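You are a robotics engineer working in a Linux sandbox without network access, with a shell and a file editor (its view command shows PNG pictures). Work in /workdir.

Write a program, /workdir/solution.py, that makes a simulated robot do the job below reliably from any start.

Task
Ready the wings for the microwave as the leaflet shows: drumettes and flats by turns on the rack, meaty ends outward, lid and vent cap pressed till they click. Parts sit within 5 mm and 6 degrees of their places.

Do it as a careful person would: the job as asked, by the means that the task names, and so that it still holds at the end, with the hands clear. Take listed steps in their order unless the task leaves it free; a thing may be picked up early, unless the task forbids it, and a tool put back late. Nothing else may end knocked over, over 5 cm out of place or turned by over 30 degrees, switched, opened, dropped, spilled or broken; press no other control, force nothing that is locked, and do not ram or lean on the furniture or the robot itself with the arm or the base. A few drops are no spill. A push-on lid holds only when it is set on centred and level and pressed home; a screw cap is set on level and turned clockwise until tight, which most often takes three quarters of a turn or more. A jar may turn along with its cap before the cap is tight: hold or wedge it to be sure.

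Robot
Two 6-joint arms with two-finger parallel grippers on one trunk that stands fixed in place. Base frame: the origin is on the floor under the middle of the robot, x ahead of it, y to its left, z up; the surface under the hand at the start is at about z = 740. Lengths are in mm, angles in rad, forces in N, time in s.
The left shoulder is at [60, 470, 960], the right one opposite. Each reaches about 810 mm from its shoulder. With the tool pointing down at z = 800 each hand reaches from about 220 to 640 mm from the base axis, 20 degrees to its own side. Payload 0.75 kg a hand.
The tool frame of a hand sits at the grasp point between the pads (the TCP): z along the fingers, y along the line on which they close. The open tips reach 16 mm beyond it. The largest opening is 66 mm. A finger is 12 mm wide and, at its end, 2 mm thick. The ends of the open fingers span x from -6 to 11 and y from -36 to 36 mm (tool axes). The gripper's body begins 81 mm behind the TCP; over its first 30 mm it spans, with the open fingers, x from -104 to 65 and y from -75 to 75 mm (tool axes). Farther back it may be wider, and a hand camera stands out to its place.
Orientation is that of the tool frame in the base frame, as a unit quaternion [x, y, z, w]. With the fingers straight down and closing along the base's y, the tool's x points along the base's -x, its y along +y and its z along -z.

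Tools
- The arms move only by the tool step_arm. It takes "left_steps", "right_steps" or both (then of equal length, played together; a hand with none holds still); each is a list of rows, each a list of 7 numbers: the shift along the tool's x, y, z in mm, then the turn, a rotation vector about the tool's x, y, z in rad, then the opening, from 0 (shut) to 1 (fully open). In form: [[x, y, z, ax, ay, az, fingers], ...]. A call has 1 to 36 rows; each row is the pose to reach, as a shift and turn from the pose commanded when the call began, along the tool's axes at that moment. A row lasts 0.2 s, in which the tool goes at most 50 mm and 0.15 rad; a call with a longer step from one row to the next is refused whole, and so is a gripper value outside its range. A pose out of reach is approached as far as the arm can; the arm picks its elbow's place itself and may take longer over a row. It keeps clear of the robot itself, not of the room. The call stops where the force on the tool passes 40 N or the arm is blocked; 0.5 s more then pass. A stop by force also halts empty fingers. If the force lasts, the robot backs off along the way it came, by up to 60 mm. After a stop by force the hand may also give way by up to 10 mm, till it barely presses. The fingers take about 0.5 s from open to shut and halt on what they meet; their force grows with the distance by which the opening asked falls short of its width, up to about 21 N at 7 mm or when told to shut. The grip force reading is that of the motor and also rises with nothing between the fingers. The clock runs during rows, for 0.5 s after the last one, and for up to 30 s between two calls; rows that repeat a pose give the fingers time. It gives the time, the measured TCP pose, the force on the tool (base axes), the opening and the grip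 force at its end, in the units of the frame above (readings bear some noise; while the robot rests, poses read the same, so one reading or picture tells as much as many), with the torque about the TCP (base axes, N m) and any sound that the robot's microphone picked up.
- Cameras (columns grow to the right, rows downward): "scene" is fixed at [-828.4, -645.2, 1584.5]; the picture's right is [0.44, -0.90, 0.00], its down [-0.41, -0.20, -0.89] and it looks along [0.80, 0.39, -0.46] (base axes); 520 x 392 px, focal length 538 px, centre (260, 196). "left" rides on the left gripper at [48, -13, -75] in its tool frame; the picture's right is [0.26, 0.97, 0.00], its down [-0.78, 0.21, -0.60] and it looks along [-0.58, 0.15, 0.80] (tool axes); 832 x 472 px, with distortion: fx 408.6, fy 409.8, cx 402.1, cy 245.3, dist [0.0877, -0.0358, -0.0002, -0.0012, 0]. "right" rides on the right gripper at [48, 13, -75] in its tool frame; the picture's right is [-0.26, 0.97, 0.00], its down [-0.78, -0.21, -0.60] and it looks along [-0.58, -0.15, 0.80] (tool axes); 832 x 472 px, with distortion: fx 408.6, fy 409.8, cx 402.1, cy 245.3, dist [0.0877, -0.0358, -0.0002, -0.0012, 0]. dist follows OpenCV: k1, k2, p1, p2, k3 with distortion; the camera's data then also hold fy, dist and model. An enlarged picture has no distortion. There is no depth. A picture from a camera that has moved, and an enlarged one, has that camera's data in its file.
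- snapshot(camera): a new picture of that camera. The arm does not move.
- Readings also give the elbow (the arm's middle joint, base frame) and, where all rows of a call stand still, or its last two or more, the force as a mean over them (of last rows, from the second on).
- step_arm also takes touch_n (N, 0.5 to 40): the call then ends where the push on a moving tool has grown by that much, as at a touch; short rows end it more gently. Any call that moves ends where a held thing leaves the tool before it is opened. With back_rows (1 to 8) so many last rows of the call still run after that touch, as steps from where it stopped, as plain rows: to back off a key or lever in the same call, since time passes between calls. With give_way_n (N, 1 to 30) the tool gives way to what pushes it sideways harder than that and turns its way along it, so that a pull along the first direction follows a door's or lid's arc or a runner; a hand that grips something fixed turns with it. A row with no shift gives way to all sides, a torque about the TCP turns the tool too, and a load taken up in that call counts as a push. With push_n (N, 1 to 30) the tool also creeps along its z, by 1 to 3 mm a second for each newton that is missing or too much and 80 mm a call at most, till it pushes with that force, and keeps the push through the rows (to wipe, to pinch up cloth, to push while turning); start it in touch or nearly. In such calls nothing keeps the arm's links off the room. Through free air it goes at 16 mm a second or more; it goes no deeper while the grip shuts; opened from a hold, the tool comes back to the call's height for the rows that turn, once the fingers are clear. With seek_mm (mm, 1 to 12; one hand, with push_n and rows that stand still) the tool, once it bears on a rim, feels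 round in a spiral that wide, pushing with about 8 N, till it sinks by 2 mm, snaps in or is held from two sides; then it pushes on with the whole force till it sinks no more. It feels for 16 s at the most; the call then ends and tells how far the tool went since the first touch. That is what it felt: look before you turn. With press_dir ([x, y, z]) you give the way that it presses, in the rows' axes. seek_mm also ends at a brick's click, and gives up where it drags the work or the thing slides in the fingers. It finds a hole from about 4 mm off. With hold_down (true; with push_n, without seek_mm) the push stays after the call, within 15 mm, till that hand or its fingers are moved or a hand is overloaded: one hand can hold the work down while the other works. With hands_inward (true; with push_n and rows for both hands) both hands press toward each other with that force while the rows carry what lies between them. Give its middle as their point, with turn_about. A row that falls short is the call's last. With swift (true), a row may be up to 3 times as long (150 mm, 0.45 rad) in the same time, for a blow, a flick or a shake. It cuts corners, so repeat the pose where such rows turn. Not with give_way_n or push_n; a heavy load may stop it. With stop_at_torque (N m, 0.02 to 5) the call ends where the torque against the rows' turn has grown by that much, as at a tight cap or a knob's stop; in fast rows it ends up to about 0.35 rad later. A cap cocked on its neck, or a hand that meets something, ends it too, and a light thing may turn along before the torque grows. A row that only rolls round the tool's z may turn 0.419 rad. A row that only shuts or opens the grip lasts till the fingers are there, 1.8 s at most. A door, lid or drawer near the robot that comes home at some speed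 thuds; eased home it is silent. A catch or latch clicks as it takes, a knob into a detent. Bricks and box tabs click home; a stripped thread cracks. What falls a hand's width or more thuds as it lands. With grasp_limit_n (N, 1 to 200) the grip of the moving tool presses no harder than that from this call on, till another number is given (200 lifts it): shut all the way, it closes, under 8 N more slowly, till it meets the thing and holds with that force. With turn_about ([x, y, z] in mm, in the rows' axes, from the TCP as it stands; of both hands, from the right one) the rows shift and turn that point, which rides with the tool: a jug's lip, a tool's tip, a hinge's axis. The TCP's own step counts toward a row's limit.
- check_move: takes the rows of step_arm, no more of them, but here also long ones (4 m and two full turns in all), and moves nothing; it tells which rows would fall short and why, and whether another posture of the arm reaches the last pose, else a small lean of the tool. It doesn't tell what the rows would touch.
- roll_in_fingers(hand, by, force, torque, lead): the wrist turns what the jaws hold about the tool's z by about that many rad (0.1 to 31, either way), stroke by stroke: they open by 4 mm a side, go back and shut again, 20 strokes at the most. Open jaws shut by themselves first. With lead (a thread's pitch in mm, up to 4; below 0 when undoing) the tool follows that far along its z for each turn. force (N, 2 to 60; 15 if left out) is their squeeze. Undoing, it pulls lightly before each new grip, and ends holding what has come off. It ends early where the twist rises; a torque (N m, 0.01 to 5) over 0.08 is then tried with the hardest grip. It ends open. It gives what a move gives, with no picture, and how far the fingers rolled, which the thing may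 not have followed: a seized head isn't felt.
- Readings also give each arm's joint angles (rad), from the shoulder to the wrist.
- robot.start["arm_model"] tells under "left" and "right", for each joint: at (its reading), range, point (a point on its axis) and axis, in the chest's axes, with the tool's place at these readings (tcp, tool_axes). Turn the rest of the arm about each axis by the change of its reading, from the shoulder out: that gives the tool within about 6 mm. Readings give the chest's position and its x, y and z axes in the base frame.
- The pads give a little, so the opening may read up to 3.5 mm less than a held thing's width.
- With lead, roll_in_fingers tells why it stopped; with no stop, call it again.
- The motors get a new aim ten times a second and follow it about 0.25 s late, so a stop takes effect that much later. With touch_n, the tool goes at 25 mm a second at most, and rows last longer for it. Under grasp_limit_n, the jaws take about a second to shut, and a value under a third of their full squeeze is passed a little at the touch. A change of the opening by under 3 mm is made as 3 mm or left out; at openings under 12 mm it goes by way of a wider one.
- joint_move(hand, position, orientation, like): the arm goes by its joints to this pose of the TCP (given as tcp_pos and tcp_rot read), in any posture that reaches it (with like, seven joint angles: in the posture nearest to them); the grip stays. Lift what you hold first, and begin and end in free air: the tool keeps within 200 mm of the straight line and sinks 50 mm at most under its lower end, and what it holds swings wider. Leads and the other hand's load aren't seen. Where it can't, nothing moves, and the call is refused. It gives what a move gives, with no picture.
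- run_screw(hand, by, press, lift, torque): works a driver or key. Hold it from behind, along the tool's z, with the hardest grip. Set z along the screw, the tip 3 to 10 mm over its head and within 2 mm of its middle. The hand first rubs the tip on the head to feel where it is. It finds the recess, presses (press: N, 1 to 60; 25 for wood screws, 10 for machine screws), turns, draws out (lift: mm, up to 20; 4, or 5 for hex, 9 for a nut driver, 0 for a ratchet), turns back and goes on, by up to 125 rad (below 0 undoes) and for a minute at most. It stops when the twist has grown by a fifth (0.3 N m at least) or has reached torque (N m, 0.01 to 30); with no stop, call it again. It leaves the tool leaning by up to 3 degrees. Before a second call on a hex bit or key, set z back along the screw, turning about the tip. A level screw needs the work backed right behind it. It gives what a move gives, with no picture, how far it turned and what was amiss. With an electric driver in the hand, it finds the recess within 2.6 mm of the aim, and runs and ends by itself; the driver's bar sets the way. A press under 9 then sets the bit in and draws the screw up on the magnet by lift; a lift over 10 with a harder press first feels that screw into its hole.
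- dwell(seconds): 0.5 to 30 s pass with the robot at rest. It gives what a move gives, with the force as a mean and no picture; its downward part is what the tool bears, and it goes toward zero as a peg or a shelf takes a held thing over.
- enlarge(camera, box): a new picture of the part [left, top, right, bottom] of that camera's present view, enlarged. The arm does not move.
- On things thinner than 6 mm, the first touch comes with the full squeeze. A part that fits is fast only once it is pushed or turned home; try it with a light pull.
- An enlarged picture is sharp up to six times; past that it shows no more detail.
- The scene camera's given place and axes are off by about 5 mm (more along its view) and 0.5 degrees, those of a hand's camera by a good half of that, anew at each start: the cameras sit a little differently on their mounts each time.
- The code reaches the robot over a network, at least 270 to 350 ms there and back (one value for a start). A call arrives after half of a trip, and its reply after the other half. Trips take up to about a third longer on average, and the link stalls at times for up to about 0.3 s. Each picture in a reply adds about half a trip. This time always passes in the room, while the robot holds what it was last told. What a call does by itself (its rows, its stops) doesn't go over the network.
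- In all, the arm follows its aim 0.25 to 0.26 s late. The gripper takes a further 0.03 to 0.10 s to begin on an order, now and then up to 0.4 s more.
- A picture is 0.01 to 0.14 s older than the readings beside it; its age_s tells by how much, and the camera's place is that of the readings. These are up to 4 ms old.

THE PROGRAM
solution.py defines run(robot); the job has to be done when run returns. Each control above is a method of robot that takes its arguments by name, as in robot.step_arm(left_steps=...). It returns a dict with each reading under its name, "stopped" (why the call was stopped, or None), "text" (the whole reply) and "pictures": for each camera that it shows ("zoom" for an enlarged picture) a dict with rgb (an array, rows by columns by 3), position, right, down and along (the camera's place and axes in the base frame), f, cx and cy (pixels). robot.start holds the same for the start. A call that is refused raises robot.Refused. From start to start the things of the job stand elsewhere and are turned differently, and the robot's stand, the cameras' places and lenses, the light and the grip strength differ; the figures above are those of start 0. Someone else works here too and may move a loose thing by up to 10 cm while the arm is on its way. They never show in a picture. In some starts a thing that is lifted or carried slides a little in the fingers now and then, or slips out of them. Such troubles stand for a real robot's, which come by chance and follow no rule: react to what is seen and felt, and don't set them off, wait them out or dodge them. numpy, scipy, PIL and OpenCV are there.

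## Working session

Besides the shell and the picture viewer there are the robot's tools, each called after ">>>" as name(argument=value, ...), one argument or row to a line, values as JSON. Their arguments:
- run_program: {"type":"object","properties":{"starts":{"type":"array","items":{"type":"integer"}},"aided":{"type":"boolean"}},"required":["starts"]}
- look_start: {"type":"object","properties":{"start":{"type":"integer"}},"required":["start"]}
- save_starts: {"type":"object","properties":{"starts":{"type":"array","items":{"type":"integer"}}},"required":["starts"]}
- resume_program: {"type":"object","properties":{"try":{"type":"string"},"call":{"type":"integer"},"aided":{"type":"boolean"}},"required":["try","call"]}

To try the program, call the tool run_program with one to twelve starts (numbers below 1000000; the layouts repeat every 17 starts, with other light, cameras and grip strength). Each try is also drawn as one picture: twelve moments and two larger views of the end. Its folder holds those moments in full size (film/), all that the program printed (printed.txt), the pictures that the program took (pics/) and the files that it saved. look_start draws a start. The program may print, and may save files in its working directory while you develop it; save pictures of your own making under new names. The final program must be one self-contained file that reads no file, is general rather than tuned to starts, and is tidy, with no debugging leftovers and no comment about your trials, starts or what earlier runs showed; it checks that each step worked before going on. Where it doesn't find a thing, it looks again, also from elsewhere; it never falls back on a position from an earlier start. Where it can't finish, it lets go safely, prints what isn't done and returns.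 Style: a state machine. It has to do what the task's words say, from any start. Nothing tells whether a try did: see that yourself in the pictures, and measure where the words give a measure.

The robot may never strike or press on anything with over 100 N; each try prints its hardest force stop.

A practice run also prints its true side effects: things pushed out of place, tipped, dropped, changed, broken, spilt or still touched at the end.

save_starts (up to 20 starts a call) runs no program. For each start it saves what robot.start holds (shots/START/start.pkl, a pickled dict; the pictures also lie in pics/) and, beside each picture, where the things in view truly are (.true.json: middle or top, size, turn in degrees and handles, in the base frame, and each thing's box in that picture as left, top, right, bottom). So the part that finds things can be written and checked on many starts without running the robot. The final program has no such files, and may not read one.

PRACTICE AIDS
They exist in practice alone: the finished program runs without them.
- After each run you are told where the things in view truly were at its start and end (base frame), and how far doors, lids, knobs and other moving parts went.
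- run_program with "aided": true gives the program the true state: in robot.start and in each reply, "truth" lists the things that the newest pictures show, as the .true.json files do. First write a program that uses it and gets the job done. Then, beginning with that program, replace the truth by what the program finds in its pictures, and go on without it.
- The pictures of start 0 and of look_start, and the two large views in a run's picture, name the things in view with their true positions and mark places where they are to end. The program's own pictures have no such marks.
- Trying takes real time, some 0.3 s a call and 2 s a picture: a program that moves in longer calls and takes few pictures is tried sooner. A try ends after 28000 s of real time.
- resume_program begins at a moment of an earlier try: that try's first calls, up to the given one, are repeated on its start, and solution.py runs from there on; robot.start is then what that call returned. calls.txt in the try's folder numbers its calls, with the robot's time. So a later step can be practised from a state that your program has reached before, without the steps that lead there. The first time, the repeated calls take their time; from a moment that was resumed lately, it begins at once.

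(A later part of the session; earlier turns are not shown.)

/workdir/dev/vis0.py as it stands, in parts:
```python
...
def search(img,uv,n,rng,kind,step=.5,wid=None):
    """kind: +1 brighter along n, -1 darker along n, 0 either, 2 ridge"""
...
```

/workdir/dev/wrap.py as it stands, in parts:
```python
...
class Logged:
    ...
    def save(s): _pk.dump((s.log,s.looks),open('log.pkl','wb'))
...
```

View /tmp/caps.png

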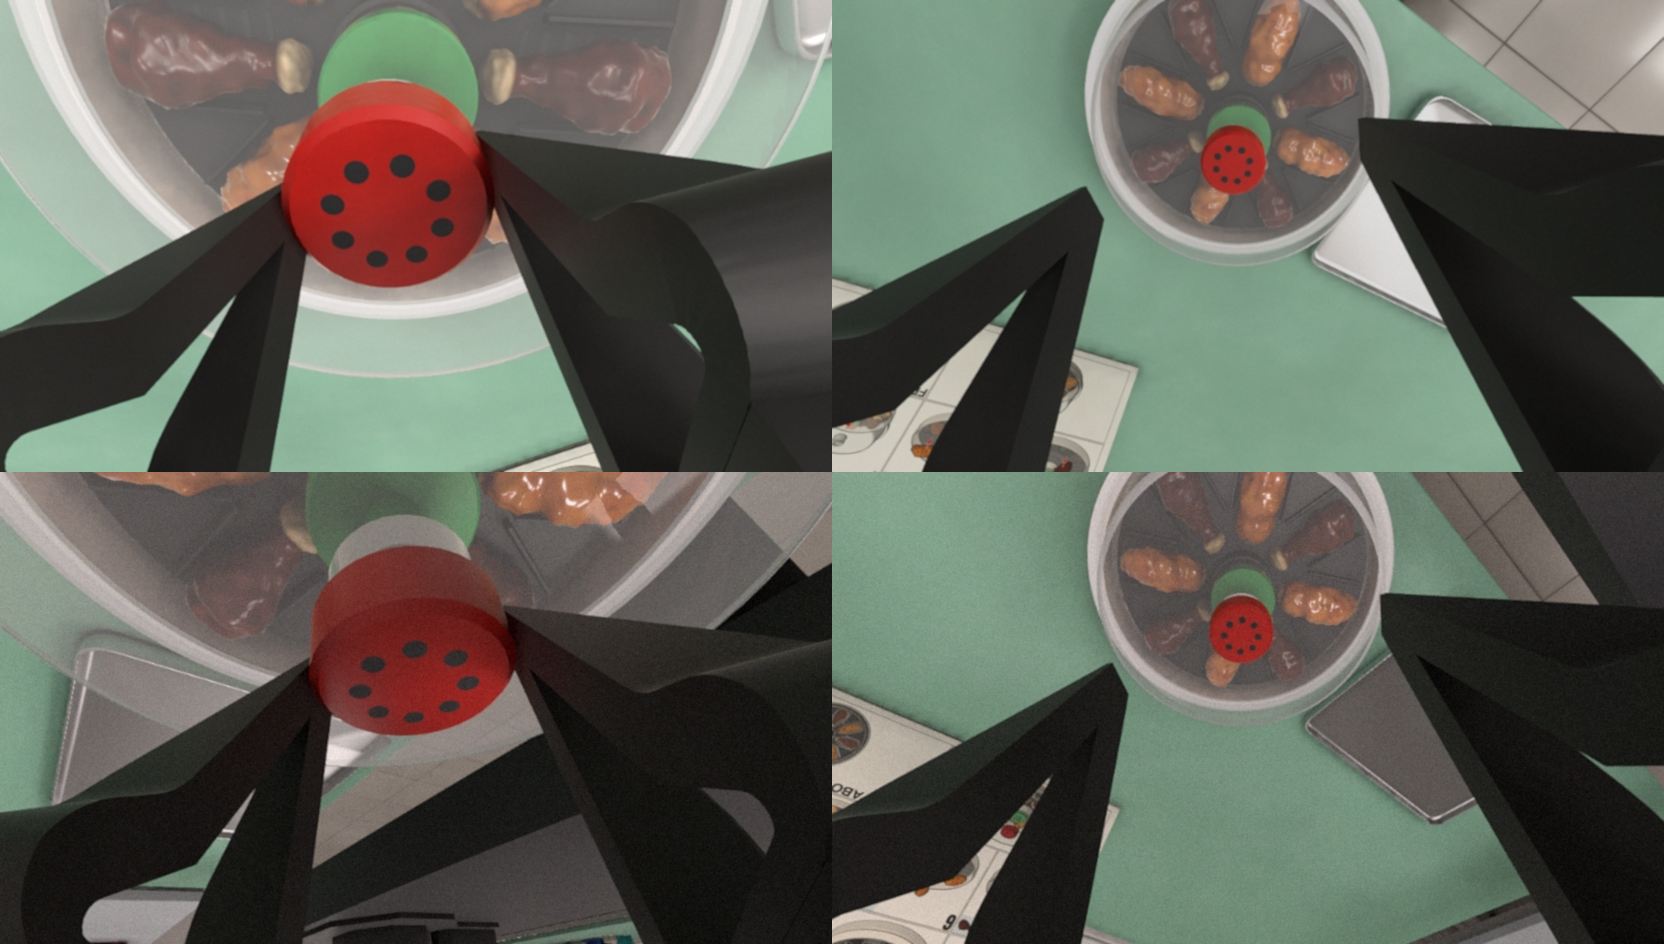

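```bash
cd /workdir && for s in 113 118 120 121 123; do echo == $s; cat runs/053_start$s/printed.txt; grep -n -v -E "^[0-9]+ [0-9.]+ s [a-z_]+$" runs/053_start$s/calls.txt | head; done; sed -n 1735,2070p solution.py
```

```text
== 113
flats on the rack: the fingers missed the flat
The wings are ready for the microwave.
== 118
sauce pot in the hub: the pot is no longer where it was
The wings are ready for the microwave.
== 120
rack in the dish: the rack or its place is out of reach
drumettes on the rack: the left arm stopped: stopped in row 13 (left hand): the held thing left the tool; the commanded pose is now the measured one
The wings are ready for the microwave.
== 121
rack in the dish: the left arm stopped: stopped in row 9 (left hand): the held thing left the tool; the commanded pose is now the measured one
flats on the rack: the fingers missed the flat
cover on the dish: the right arm stopped: stopped in row 5 (right hand): the held thing left the tool; the commanded pose is now the measured one
The wings are ready for the microwave.
== 123
cover on the dish: the right arm stopped: stopped in row 5 (right hand): the held thing left the tool; the commanded pose is now the measured one
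The wings are ready for the microwave.
    SURVEY, DISH, RACK, POT, LID, BAYS, DRUMETTES, FLATS, COVER, CAP, DONE = range(11)


class Job:
    """The state machine. Each state looks before it acts, so it can be run again after a setback."""
    SETBACKS = 10  # a state is given up after so many in a row
    CORRECTIONS = 20  # the most wings that are put right
    CENTRINGS = 4  # the most times that the laden rack is slid toward the middle of the dish
    TURNS = 120  # the job is given up when states have run so often
    BASES = {RACK: DISH, POT: RACK, LID: POT, COVER: DISH, CAP: COVER}  # what each part is centred on
    # What shows the platter's place past a part.
    GUIDES = {RACK: [DISH], POT: [RACK, DISH], LID: [RACK, DISH], COVER: [LID], CAP: [COVER, LID]}
    FORCES = {LID: (10, 15, 20, 26), CAP: (13, 17, 21, 26)}  # the pushes, in N, that are tried till a part clicks

    def __init__(self, robot):
        self.hands = Hands(robot)
        # Each step gives True when it is done, and False when it has made headway and is to run again.
        self.steps = {
            State.SURVEY: ("looking round", self.survey),
            State.DISH: ("dish in reach", self.place_dish),
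            State.RACK: ("rack in the dish", lambda: self.seat(RACK)),
            State.POT: ("sauce pot in the hub", lambda: self.seat(POT)),
            State.LID: ("lid clicked on", lambda: self.seat(LID)),
            State.BAYS: ("bays in reach", self.place_dish),
            State.DRUMETTES: ("drumettes on the rack", lambda: self.lay(DRUMETTE)),
            State.FLATS: ("flats on the rack", lambda: self.lay(FLAT) and self.centred()),
            State.COVER: ("cover on the dish", lambda: self.seat(COVER)),
            State.CAP: ("vent cap clicked on", lambda: self.seat(CAP))}
        self.setbacks = Counter()
        self.latched = set()  # the parts that have clicked
        self.stores = []  # places where loose wings lie
        self.loaded = False  # whether wings lie on the rack
        self.parity = 0  # whether the drumettes take the even bays or the odd ones
        self.corrections = self.centrings = 0

    def run(self):
        state = State.SURVEY
        for _ in range(self.TURNS):
            if state is State.DONE or self.setbacks[state] == self.SETBACKS:
                break
            state = self.advance(state)
        self.stand_clear()
        left_over = [name for later, (name, _) in self.steps.items() if later >= state]
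        print("Not done: " + ", ".join(left_over) if left_over else "The wings are ready for the microwave.")

    def advance(self, state):
        """Run a state once, with empty hands to begin with; gives the state that follows."""
        name, step = self.steps[state]
        self.hands.failures = self.setbacks[state]
        try:
            self.hands.let_go()
            done = step()
        except Setback as setback:
            print(f"{name}: {setback}")
            self.setbacks[state] += 1
            if isinstance(setback, OutOfReach) and COVER not in self.hands.platter:
                return min(state, State.BAYS)
            return state
        self.setbacks[state] = 0
        return State(state + 1) if done else state

    def stand_clear(self):
        """Put down what is held, and take both hands away from the work."""
        for _ in range(3):
            try:
                self.hands.let_go()
                for arm in self.hands.arms:
                    self.hands.park(arm)
                return
            except Setback as setback:
                print(f"standing clear: {setback}")

    def survey(self):
        """Calibrate both arms on what stands on the table, and note where the round parts are."""
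        hands = self.hands
        hands.calibrate(hands.left, RACK)
        hands.calibrate(hands.right, DISH)
        hands.align()
        for arm in (hands.right, hands.left):
            for view, middle in hands.sweep(arm):
                for part in self.BASES.keys() - hands.places.keys():
                    hands.sight(arm, view, part, middle, 330)
                if hands.places.keys() >= self.BASES.keys():
                    return True
        return True

    def place_dish(self):
        """Slide the dish to where both arms reach it."""
        hands = self.hands
        for _ in range(3):
            arm = hands.nearest_arm(hands.places[DISH])
            hands.find(DISH, arm)
            way = self.way_for_dish(arm)
            if not way:
                break
            hands.drag(*way)
        hands.align()
        return True

    def awkwardness(self, points):
        """How far the arms would have to stretch to fill a dish that stands at each of these points."""
        wrists = np.array([circle(radius, 0, 16)[:, :2] for radius in (0, 75, 150)])  # as a hand leans over a bay
        ways = [points - arm.linkage.shoulder[:2] for arm in self.hands.arms]
        left, right = norm(ways, axis=-1)
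        bays = norm(np.array(ways)[..., None, None, :] + wrists, axis=-1).min(axis=-2)
        farthest, shared = bays.min(axis=0).max(axis=-1), np.sort(bays.max(axis=0))[..., 4]
        beyond = np.maximum(0, [left - 560, right - 575, left - 680, right - 625, farthest - 560, shared - 600])
        return np.tensordot([0.5, 1, 2, 4, 5, 5], beyond, 1) / 20

    def way_for_dish(self, arm):
        """An arm, a hold and a step over free table that bring the dish to a clearly better place, or None."""
        hands = self.hands
        start = hands.places[DISH][:2, 3]
        if self.awkwardness(start) < 0.8:
            return None
        steps, room_at = hands.free_steps(arm, DISH, [330, start[1] / 2, TABLE])
        gains = self.awkwardness(start) - self.awkwardness(start + steps) - norm(steps, axis=1) / 400
        for step in steps[np.argsort(-gains)[:(gains > 0.9).sum():3]]:
            askew = wrap(np.arctan2(step[1], step[0]) - yaw_of(hands.places[RACK]), np.pi / 4)
            between_wings, free_behind = abs(askew) > 18 * DEG, room_at(WALL.handle * step / norm(step)) > 50
            for hold, possible in ((DISH, between_wings or not self.loaded), (WALL, free_behind)):
                plan = hands.plan(hold, *hands.drag_ends(step))
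                if possible and plan.cost < 4:
                    return plan.arm, hold, step
        return None

    def seat_of(self, part):
        return level(*self.hands.places[self.BASES[part]][:2, 3], part.seat)

    def seat(self, part):
        """Put a round part on the platter, press it home if it latches, and check it."""
        hands = self.hands
        if part not in hands.platter:
            self.fetch(part)
        sits = self.sits(part)
        if sits and part in self.FORCES and part not in self.latched:
            arm, clicks = hands.right, hands.right.clicks
            hands.push_down(arm, part, self.FORCES[part])
            if arm.clicks > clicks:
                self.latched.add(part)
                return False
        elif sits:
            return True
        hands.platter.remove(part)
        hands.astray.add(part)
        self.latched.discard(part)
        raise Setback(f"the {part.name} does not sit right")

    def sits(self, part):
        """Whether a part is seen level and centred on the platter."""
        hands, arm = self.hands, self.hands.right
        for view in hands.views(arm, self.seat_of(part)[:3, 3] + [0, 0, part.height / 2], 300, 4):
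            if hands.sight_platter(arm, view, guides=self.GUIDES[part]):
                pose = hands.sight(arm, view, part, self.seat_of(part)[:3, 3], 15)
                if pose is not None and apart(pose, self.seat_of(part)) < 4.5:
                    return True
        return False

    def fetch(self, part):
        """Find a loose round part and carry it to its seat."""
        hands = self.hands
        if part is POT and POT in hands.astray:
            hands.stand_pot_up()
        hands.find(part)
        if part is RACK and hands.plan(RACK, hands.places[RACK], hands.places[RACK]).cost > 3:
            hands.draw_rack_near(hands.nearest_arm(hands.places[RACK]))
            hands.find(RACK)
        cost, arm, _ = hands.plan(part, hands.places[part], self.seat_of(part))
        if cost > 4 and LID not in hands.platter:
            self.place_dish()
            arm = hands.plan(part, hands.places[part], self.seat_of(part)).arm

        def locate_seat(view):
            seen = hands.witness() if part is RACK else hands.sight_platter(arm, view, guides=self.GUIDES[part])
            return self.seat_of(part) if seen else None

        source, tool = hands.approach(arm, part, hands.places[part], self.seat_of(part),
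                                      lambda view: hands.sight(arm, view, part, hands.places[part][:3, 3], 110))
        hands.pick(arm, part, source, tool)
        clicks = arm.clicks
        hands.put(self.seat_of(part), locate_seat)
        if part in self.FORCES and arm.clicks == clicks:
            arm.press(self.FORCES[part][:3])
        if arm.clicks > clicks:
            self.latched.add(part)
        hands.release()
        hands.places[part] = level(*hands.places[part][:2, 3], part.seat, yaw_of(hands.places[part]))
        hands.platter.append(part)

    def inspect(self, kind):
        """The rack's bays and the wings on the platter. Each bay must be seen, and what is amiss from three sides."""
        hands = self.hands
        near = norm(hands.places[DISH][:2, 3] - hands.left.linkage.shoulder[:2]) < 620
        arm, sightings, result = hands.left if near else hands.right, [], None
        empty, lid_on = np.zeros(len(BAYS), bool), False
        for count, view in enumerate(hands.views(arm, hands.places[DISH][:3, 3] + [0, 0, 20], 320, 6, -0.35), 1):
            if not hands.sight_platter(arm, view, guides=[RACK]):
                continue
            rack = hands.places[RACK]
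            hands.sight(arm, view, DISH, rack[:3, 3], 15)
            lid_on |= hands.sight(arm, view, LID, rack[:3, 3], 15) is not None
            bays = [rack @ bay for bay in BAYS]
            sightings += [wing._replace(pose=inv(rack) @ wing.pose)
                          for wing in hands.wings_in(view, rack[:3, 3], 110, bays)]
            wings = [wing._replace(pose=rack @ wing.pose) for wing in consensus(sightings)]
            empty |= [seen_empty(view, bay) for bay in bays]
            if all(empty | [any(apart(bay, wing.pose) < 40 for wing in wings) for bay in bays]):
                result = bays, wings
                if count >= 3 or lid_on and all(any(self.lies_in(w, bay, kind) for bay in bays) for w in wings):
                    break
        if result is None:
            hands.find(DISH)
            raise Setback("the wings on the rack are not clearly seen")
        if not lid_on:
            self.seat(LID)
        return result

    def lies_in(self, wing, bay, kind):
        """Whether a wing may stay as it lies. The limits are tightest for the kind that is being laid."""
        slack = 1.0 if wing.kind is kind and self.corrections < 4 else 1.3
        return (wing.lie is wing.kind and apart(wing.pose, bay) < 3.3 * slack
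                and abs(wrap(yaw_of(wing.pose) - yaw_of(bay))) < 4 * DEG * slack)

    def lay(self, kind):
        """Lay one wing, or put one right."""
        hands = self.hands
        if LID not in hands.platter:
            self.seat(LID)
        bays, wings = self.inspect(kind)
        self.loaded = bool(wings)
        votes = Counter((int(np.argmin(apart(np.array(bays), wing.pose))) + (wing.kind is FLAT)) % 2 for wing in wings)
        if votes[1 - self.parity] > votes[self.parity] + 1:
            self.parity = 1 - self.parity
        own = {each: bays[(self.parity + (each is FLAT)) % 2::2] for each in GLAZES}

        def free(some, mover=None):
            others = [wing.pose for wing in wings if wing is not mover]
            return sorted((bay for bay in some if all(apart(bay, pose) > 36 for pose in others)),
                          key=self.remoteness, reverse=True)

        misplaced = [wing for wing in wings if not any(self.lies_in(wing, bay, kind) for bay in own[wing.kind])]
        if misplaced:
            wing = max(misplaced, key=lambda wing: bool(free(own[wing.kind], wing)))
            goals = free(own[wing.kind], wing)
            if not goals or wing.lie is not wing.kind or not any(alike(wing.pose, bay, 12, 0.25) for bay in bays):
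                return self.lay_aside(wing)
            if not any(self.lies_in(wing, bay, kind) for bay in bays):
                self.count_correction()
            goals.sort(key=lambda bay: (apart(bay, wing.pose) > 25, hands.plan(wing.kind, wing.pose, bay).cost > 4))
            return self.move_wing(wing, goals[0])
        for wanted in (DRUMETTE, kind):
            if free(own[wanted]):
                return self.fill(free(own[wanted])[0], wanted, wings, free(bays))
        return True

    def centred(self):
        """Whether the rack may stay where it is in the dish. If not, it is slid, and is to be inspected again."""
        hands = self.hands
        if apart(hands.places[RACK], hands.places[DISH]) < 1.7 or self.centrings == self.CENTRINGS:
            return True
        self.centrings += 1
        hands.centre_rack()
        return False

    def remoteness(self, pose):
        """The wings come from the left, so the bays are filled from the right."""
        return norm(pose[:3, 3] - self.hands.left.linkage.shoulder)

    def fill(self, goal, kind, wings, free_bays):
        """Bring a wing to a bay, or to a nearer one from which the other arm can take it on."""
        hands = self.hands
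        moves = [(hands.plan(kind, wing.pose, goal).cost + 1.5, wing, goal) for wing in wings
                 if wing.kind is kind and self.remoteness(wing.pose) < self.remoteness(goal) - 10]
        onward = [0 if bay is goal else hands.plan(kind, bay, goal).cost + 2.5
                  + 10 * (self.remoteness(bay) > self.remoteness(goal) - 20) for bay in free_bays]
        for wing in self.loose_wings(kind):
            for bay, more in zip(free_bays, onward):
                moves.append((hands.plan(kind, wing.pose, bay).cost + more + 2 * (wing.lie is not kind), wing, bay))
        cost, wing, bay = min(moves, key=lambda move: move[0])
        if not np.isfinite(cost):
            raise OutOfReach(f"no {kind.name} can be brought to the rack")
        return self.move_wing(wing, bay)

    def loose_wings(self, kind):
        """Wings of a kind that lie in reach off the platter: where such were last seen, or else anywhere."""
        hands = self.hands

        def loose(view, middle):
            return [wing for wing in hands.wings_in(view, middle, 260)
                    if apart(wing.pose, hands.places[DISH]) > DISH.radius
                    and np.isfinite(hands.plan(wing.kind, wing.pose, wing.pose).cost)]

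        leads = (wing.pose for arm in hands.arms for view, middle in hands.sweep(arm)
                 for wing in loose(view, middle) if wing.kind is kind)
        for place in itertools.chain(self.stores, leads):
            for view in hands.views(hands.nearest_arm(place), place[:3, 3], 330, 2):
                wings = loose(view, place[:3, 3])
                if any(wing.kind is kind for wing in wings):
                    self.stores = [level(*np.mean([wing.pose[:3, 3] for wing in wings], axis=0))]
                    return [wing for wing in wings if wing.kind is kind]
        raise Setback(f"no {kind.name} is to be seen")

    def count_correction(self):
        self.corrections += 1
        if self.corrections > self.CORRECTIONS:
            raise Setback("the wings do not stay in their places")

    def lay_aside(self, wing):
        """Set a wing upright on the table, from where it is the next to be laid."""
        self.count_correction()
        self.stores = [self.hands.set_upright(wing)]
        return False

    def move_wing(self, wing, goal):
        """Carry a wing to a bay, or aside if it cannot be taken as it lies."""
        hands = self.hands
        arm, bay = hands.plan(wing.kind, wing.pose, goal).arm, inv(hands.places[RACK]) @ goal

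        def locate_bay(view):
            before = hands.places[DISH]
            seen = hands.sight_platter(arm, view, guides=(DISH, RACK, LID))
            if seen and apart(hands.places[DISH], before) > 8:
                seen = hands.sight(arm, view, RACK, hands.places[DISH][:3, 3], 15) is not None
            return hands.places[RACK] @ bay if seen else None

        wing, tool, ready = hands.approach_wing(arm, wing, goal)
        if not ready:
            return self.lay_aside(wing)
        hands.pick(arm, wing.kind, wing.pose, tool)
        hands.put(goal, locate_bay)
        hands.release()
        return False


def run(robot):
    Job(robot).run()
```

```bash
cd /workdir && python3 - <<'E'
from PIL import Image, ImageDraw
import glob,re
for s in (121,123):
    fs=sorted(glob.glob(f'runs/053_start{s}/pics/*.png'),key=lambda f:int(re.search(r'/(\d+)_',f.split('pics')[1]).group(1)))[-42:-6]
    W=Image.new('RGB',(6*300,6*170))
    for i,f in enumerate(fs):
        m=Image.open(f).convert('RGB').resize((300,170)); ImageDraw.Draw(m).text((3,3),f.split('/')[-1],fill=(255,255,0)); W.paste(m,((i%6)*300,(i//6)*170))
    W.save(f'/tmp/cov{s}.png')
E
grep -n "def pick" -A42 solution.py
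```

```text
1405:    def pick(self, arm, part, source, tool, refuge=None, play=20):
1406-        """Take a part from its place, check the grip by its width and by sight, and lift it."""
1407-        self.reach(arm, tool, min(FULL_OPENING, part.width + play))
1408-        arm.grip(0, part.squeeze)
1409-        if abs(arm.width + 1.5 - part.width) > 6:
1410-            self.withdraw(arm, part.width + play)
1411-            raise Setback(f"the fingers missed the {part.name}")
1412-        pose = inv(arm.tool) @ source
1413-        pose[1, 3] -= carry(pose, [part.handle, 0, part.tips + 9])[1]
1414-        self.hold = Hold(arm, part, pose, source if refuge is None else refuge, inv(pose))
1415-        self.look_in_hand(standing=True)
1416-        arm.shift(arm.tool[:3, 3] + [0, 0, self.LIFT])
1417-        self.places.pop(part, None)
1418-        self.astray.discard(part)
1419-
1420-    def look_in_hand(self, standing=False):
1421-        """Check how the held part sits in the fingers; gives the view, with the part masked."""
1422-        arm, part, pose, _, taken_at = self.hold
1423-        if arm.width < part.width / 2:
1424-            raise Setback(f"the {part.name} has slipped out")
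1425-        view = arm.look()
1426-        firm = [3, 3, 0.2, 0.004, 0.004, 0.1] if standing else [0.3, 0.3, 0.3, 0.005, 0.005, 0.01]
1427-        fast, slid = (fit_part(view, part, view.tool @ pose, spread, view.hidden)
1428-                      for spread in (firm, [6, 6, 6, 0.15, 0.15, 0.15]))
1429-        fit = slid if slid.share > fast.share + (0.22 if part in MESHES else 0.15) else fast
1430-        if fit.share > 0.4 and (standing or fit is slid):
1431-            self.hold = self.hold._replace(pose=inv(view.tool) @ fit.pose)
1432-        slip = taken_at @ self.hold.pose
1433-        if norm(slip[:3, 3]) > 12 or tilt_of(slip) > 20 * DEG:
1434-            raise Setback(f"the {part.name} has slid too far in the fingers")
1435-        if part in MESHES:
1436-            view.hide(carry(view.tool @ self.hold.pose, MESHES[part].reshape(-1, 3)), 8)
1437-        elif part is not RACK:
1438-            view.hide(part.hull(view.tool @ self.hold.pose), 6)
1439-        return view
1440-
1441-    def stance(self, target):
1442-        """The tool's pose that has the held part at a place."""
1443-        arm, part, pose = self.hold[:3]
1444-        (tool,), (cost,) = self.stances(arm, part, target, inv(pose)[None])
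1445-        if not np.isfinite(cost):
1446-            raise OutOfReach(f"the place for the {part.name} is out of reach")
1447-        return tool
```

View /tmp/cov121.png

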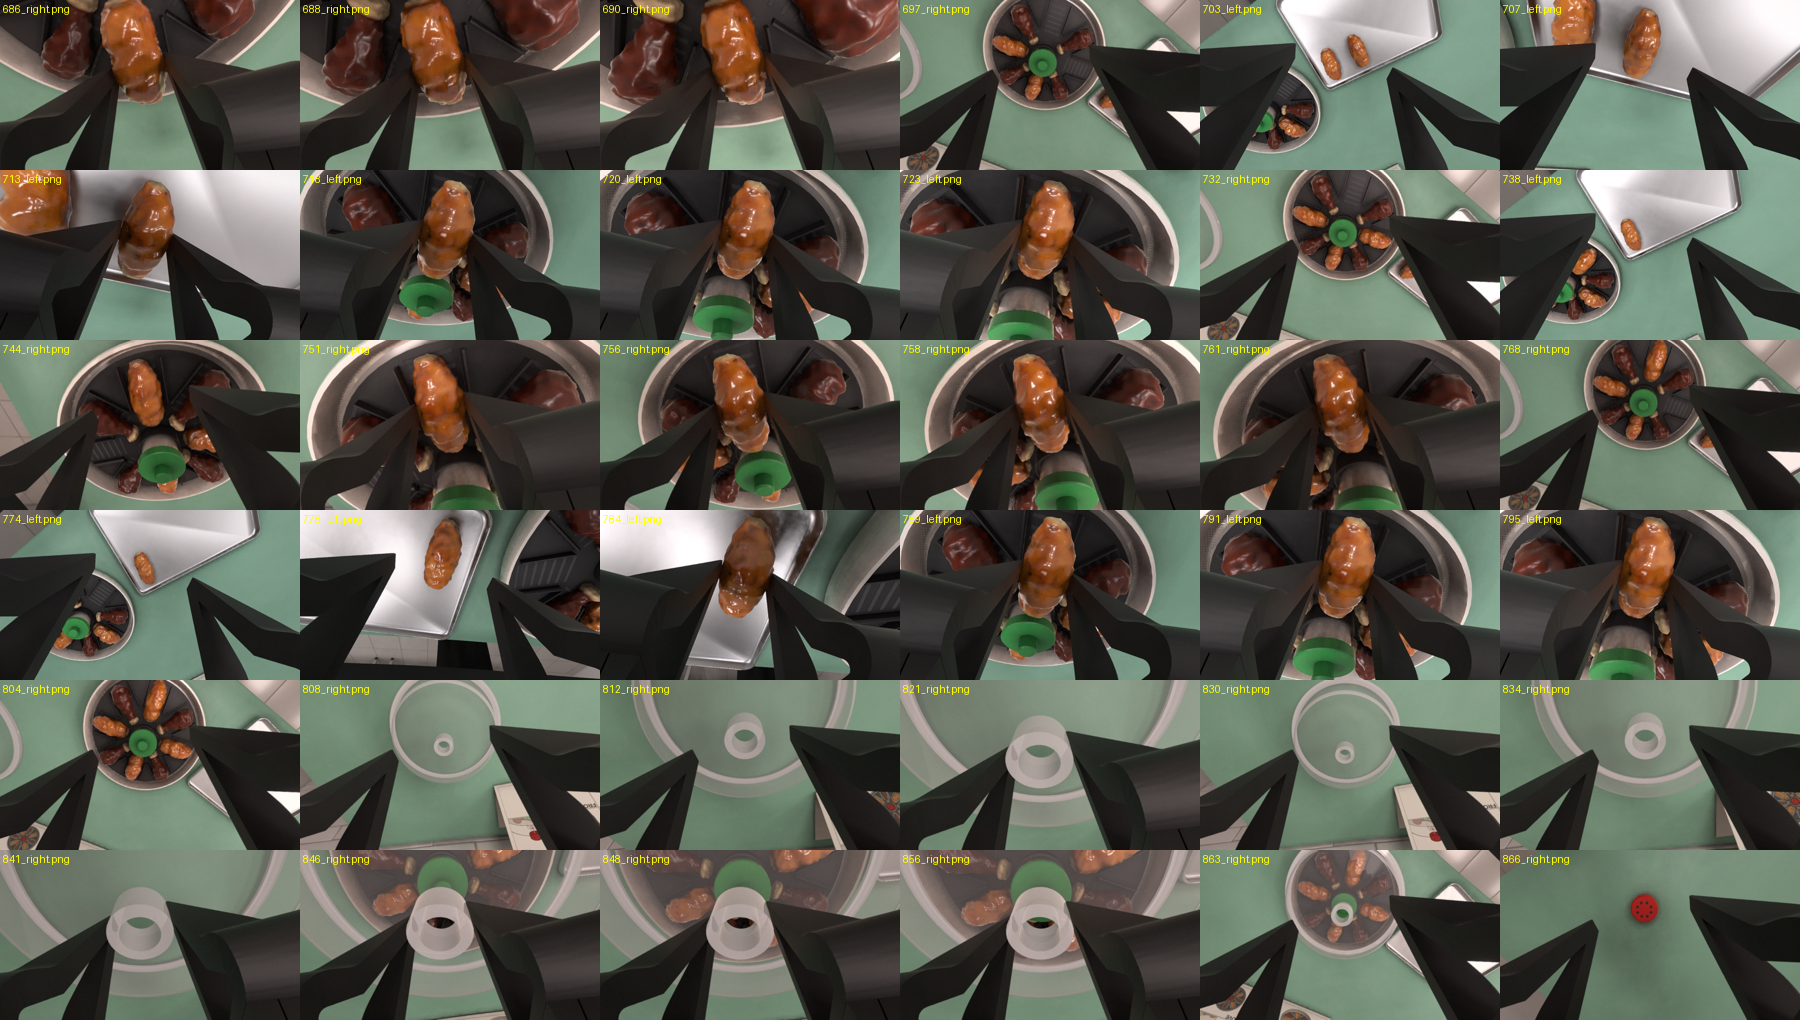

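View /tmp/cov123.png

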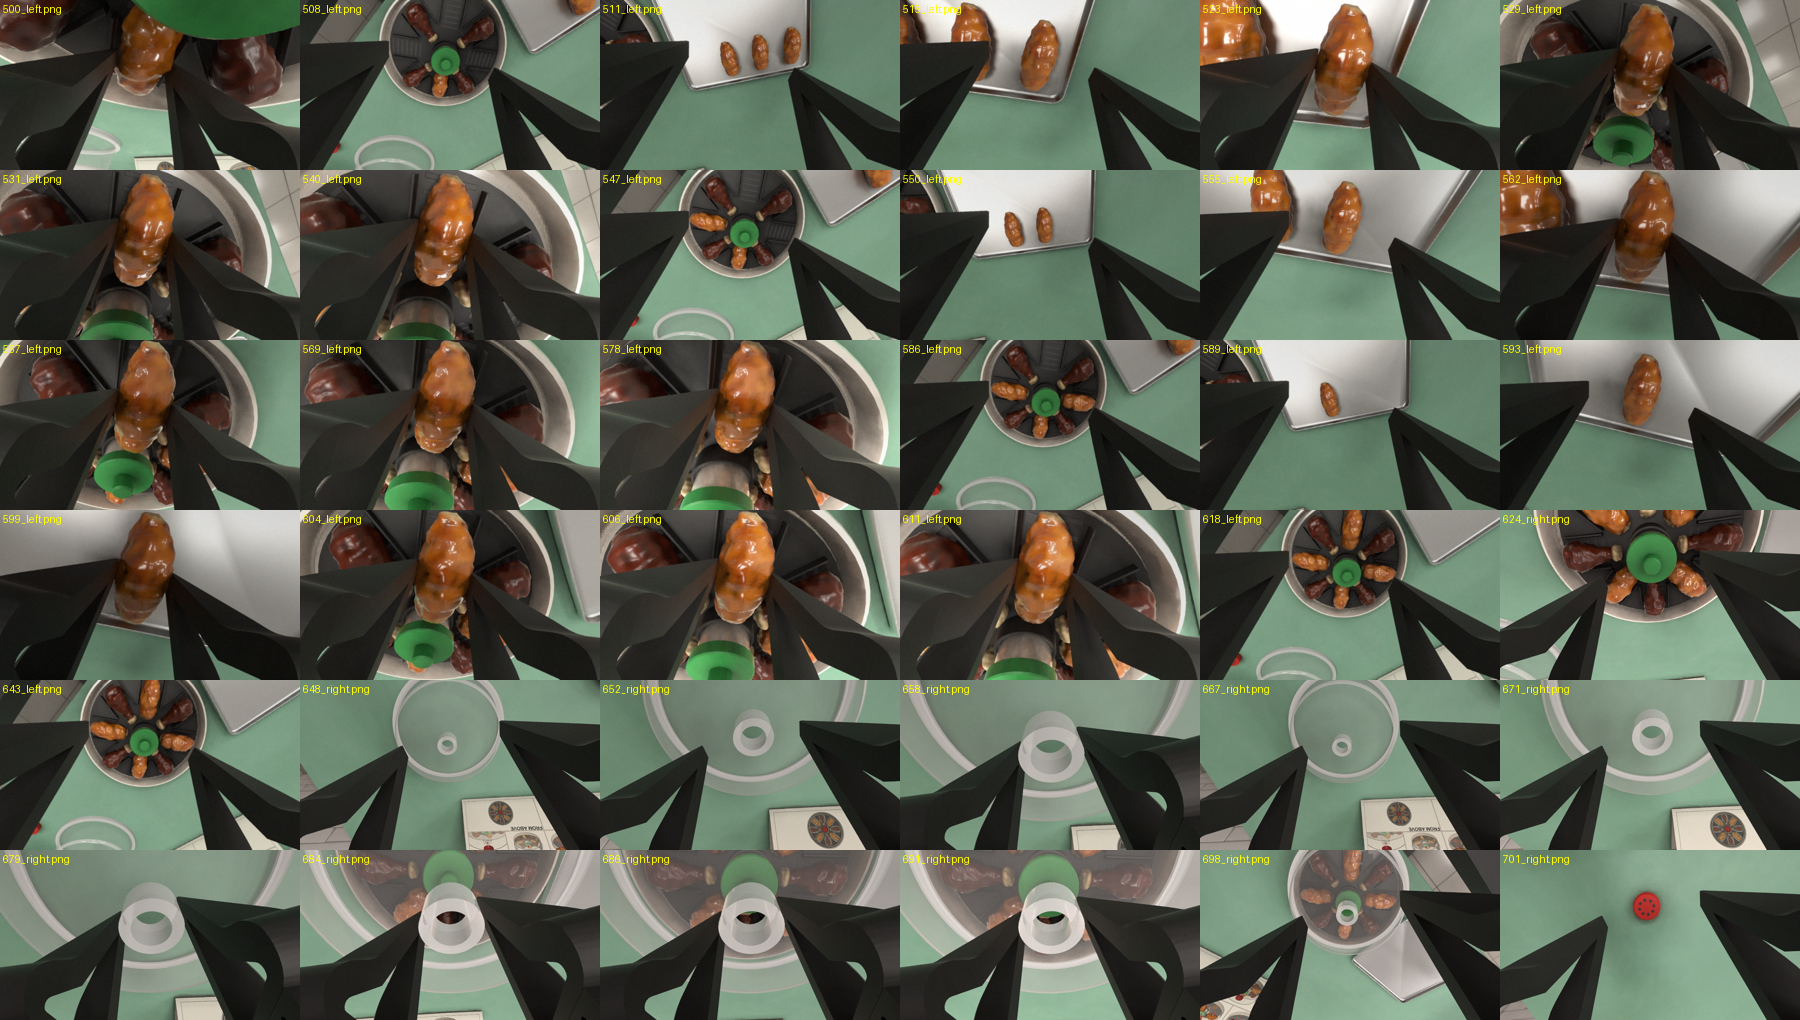

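```bash
cd /workdir && ls -d runs/04[0-9]* runs/05* | wc -l; grep -H -E "left the tool|slipped|slid too" runs/04[0-9]*/printed.txt runs/05[0-13-9]*/printed.txt | sed -E 's/; the commanded.*//; s/printed.txt//' | cut -c1-170; grep -n "def shift" -A14 solution.py; grep -n "LIFT" solution.py; grep -n "^COVER" -A6 solution.py
```

```text
61
runs/044_start55/:sauce pot in the hub: the right arm stopped: stopped in row 1 (right hand): the held thing left the tool
runs/045_start52/:lid clicked on: the lid has slid too far in the fingers
runs/045_start58/:vent cap clicked on: the cap has slid too far in the fingers
runs/045_start58/:vent cap clicked on: the cap has slid too far in the fingers
runs/046_start58/:vent cap clicked on: the cap has slid too far in the fingers
runs/046_start58/:vent cap clicked on: the cap has slid too far in the fingers
runs/047_start60/:flats on the rack: the left arm stopped: stopped in row 12 (left hand): the held thing left the tool
runs/047_start60/:flats on the rack: the left arm stopped: stopped in row 5 (left hand): the held thing left the tool
runs/048_start104/:drumettes on the rack: the right arm stopped: stopped in row 5 (right hand): the held thing left the tool
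runs/048_start104/:drumettes on the rack: the right arm stopped: stopped in row 1 (right hand): the held thing left the tool
runs/048_start104/:flats on the rack: the right arm stopped: stopped in row 7 (right hand): the held thing left the tool
runs/050_start70/:flats on the rack: the right arm stopped: stopped in row 4 (right hand): the held thing left the tool
runs/053_start120/:drumettes on the rack: the left arm stopped: stopped in row 13 (left hand): the held thing left the tool
runs/053_start121/:rack in the dish: the left arm stopped: stopped in row 9 (left hand): the held thing left the tool
runs/053_start121/:cover on the dish: the right arm stopped: stopped in row 5 (right hand): the held thing left the tool
runs/053_start123/:cover on the dish: the right arm stopped: stopped in row 5 (right hand): the held thing left the tool
916:    def shift(self, goal, point=(0, 0, 0), stride=4.0):
917-        """Bring a point of the tool to a place by rows without a turn, which the arm follows most finely."""
918-        command, joints, commands = self.command.copy(), self.joints, []
919-        start = carry(self.tool, point)
920-        for place in np.linspace(start, goal, min(31, int(norm(goal - start) / stride) + 3))[1:]:
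921-            for _ in range(12):
922-                miss = place - carry(self.calibration.tool(self.response(command, joints)), point)
923-                command[:3, 3] += miss * min(1, 3.5 / (norm(miss) + 1e-9))
924-            joints = self.response(command, joints)
925-            commands.append(command.copy())
926-        self.send(commands + [command] * 5)
927-        upper_edge = self.linkage.inverse(command) > self.at_ease()
928-        self.trim = np.clip(self.trim + 0.7 * (joints - self.joints) * [~upper_edge, upper_edge], -0.007, 0.007)
929-
930-    def settle(self, goal, point=(0, 0, 0), stride=4.0):
1297:    LIFT = 25  # how far a part is moved straight up or down beyond its entry
1333:        cost = np.maximum(arm.strain(poses), arm.strain(raised(poses, part.entry + self.LIFT)))
1388:        arm.move(raised(tool, self.LIFT), 15)
1416:        arm.shift(arm.tool[:3, 3] + [0, 0, self.LIFT])
1463:        height, low = part.entry + self.LIFT, part.entry + 4
1475:                height = low if alike(aimed, goal, 12, 0.2) else part.entry + self.LIFT
1514:            self.bring(arm.aloft(raised(goal, self.LIFT), 0))
483:COVER = Part("cover", 130, 94, cover_edges,
484-             (("mint", -2, 120, 127, 5), ("mint", 1, 134, 146, 5), ("mint", 1, 30, 105, 5), ("mint", -1, 11, 18, 94)),
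485-             (("mint", -1, 0, 127, 5), ("mint", 1, 134, 146, 5), ("white", 1, 12, 18, 94)),
486-             width=38, tips=74, lean=35 * DEG, seat=TABLE + 22, entry=8, solid=((19, 69), (19, 94)))
487-CAP = Part("cap", 23, 17, cap_edges, (("scarlet", 1, 0, 21, 16), ("scarlet", -1, 32, 42, 16)), (),
488-           cap_outline, cap_pattern, width=46, tips=3, lean=25 * DEG, seat=TABLE + 105, entry=11)
489-
```

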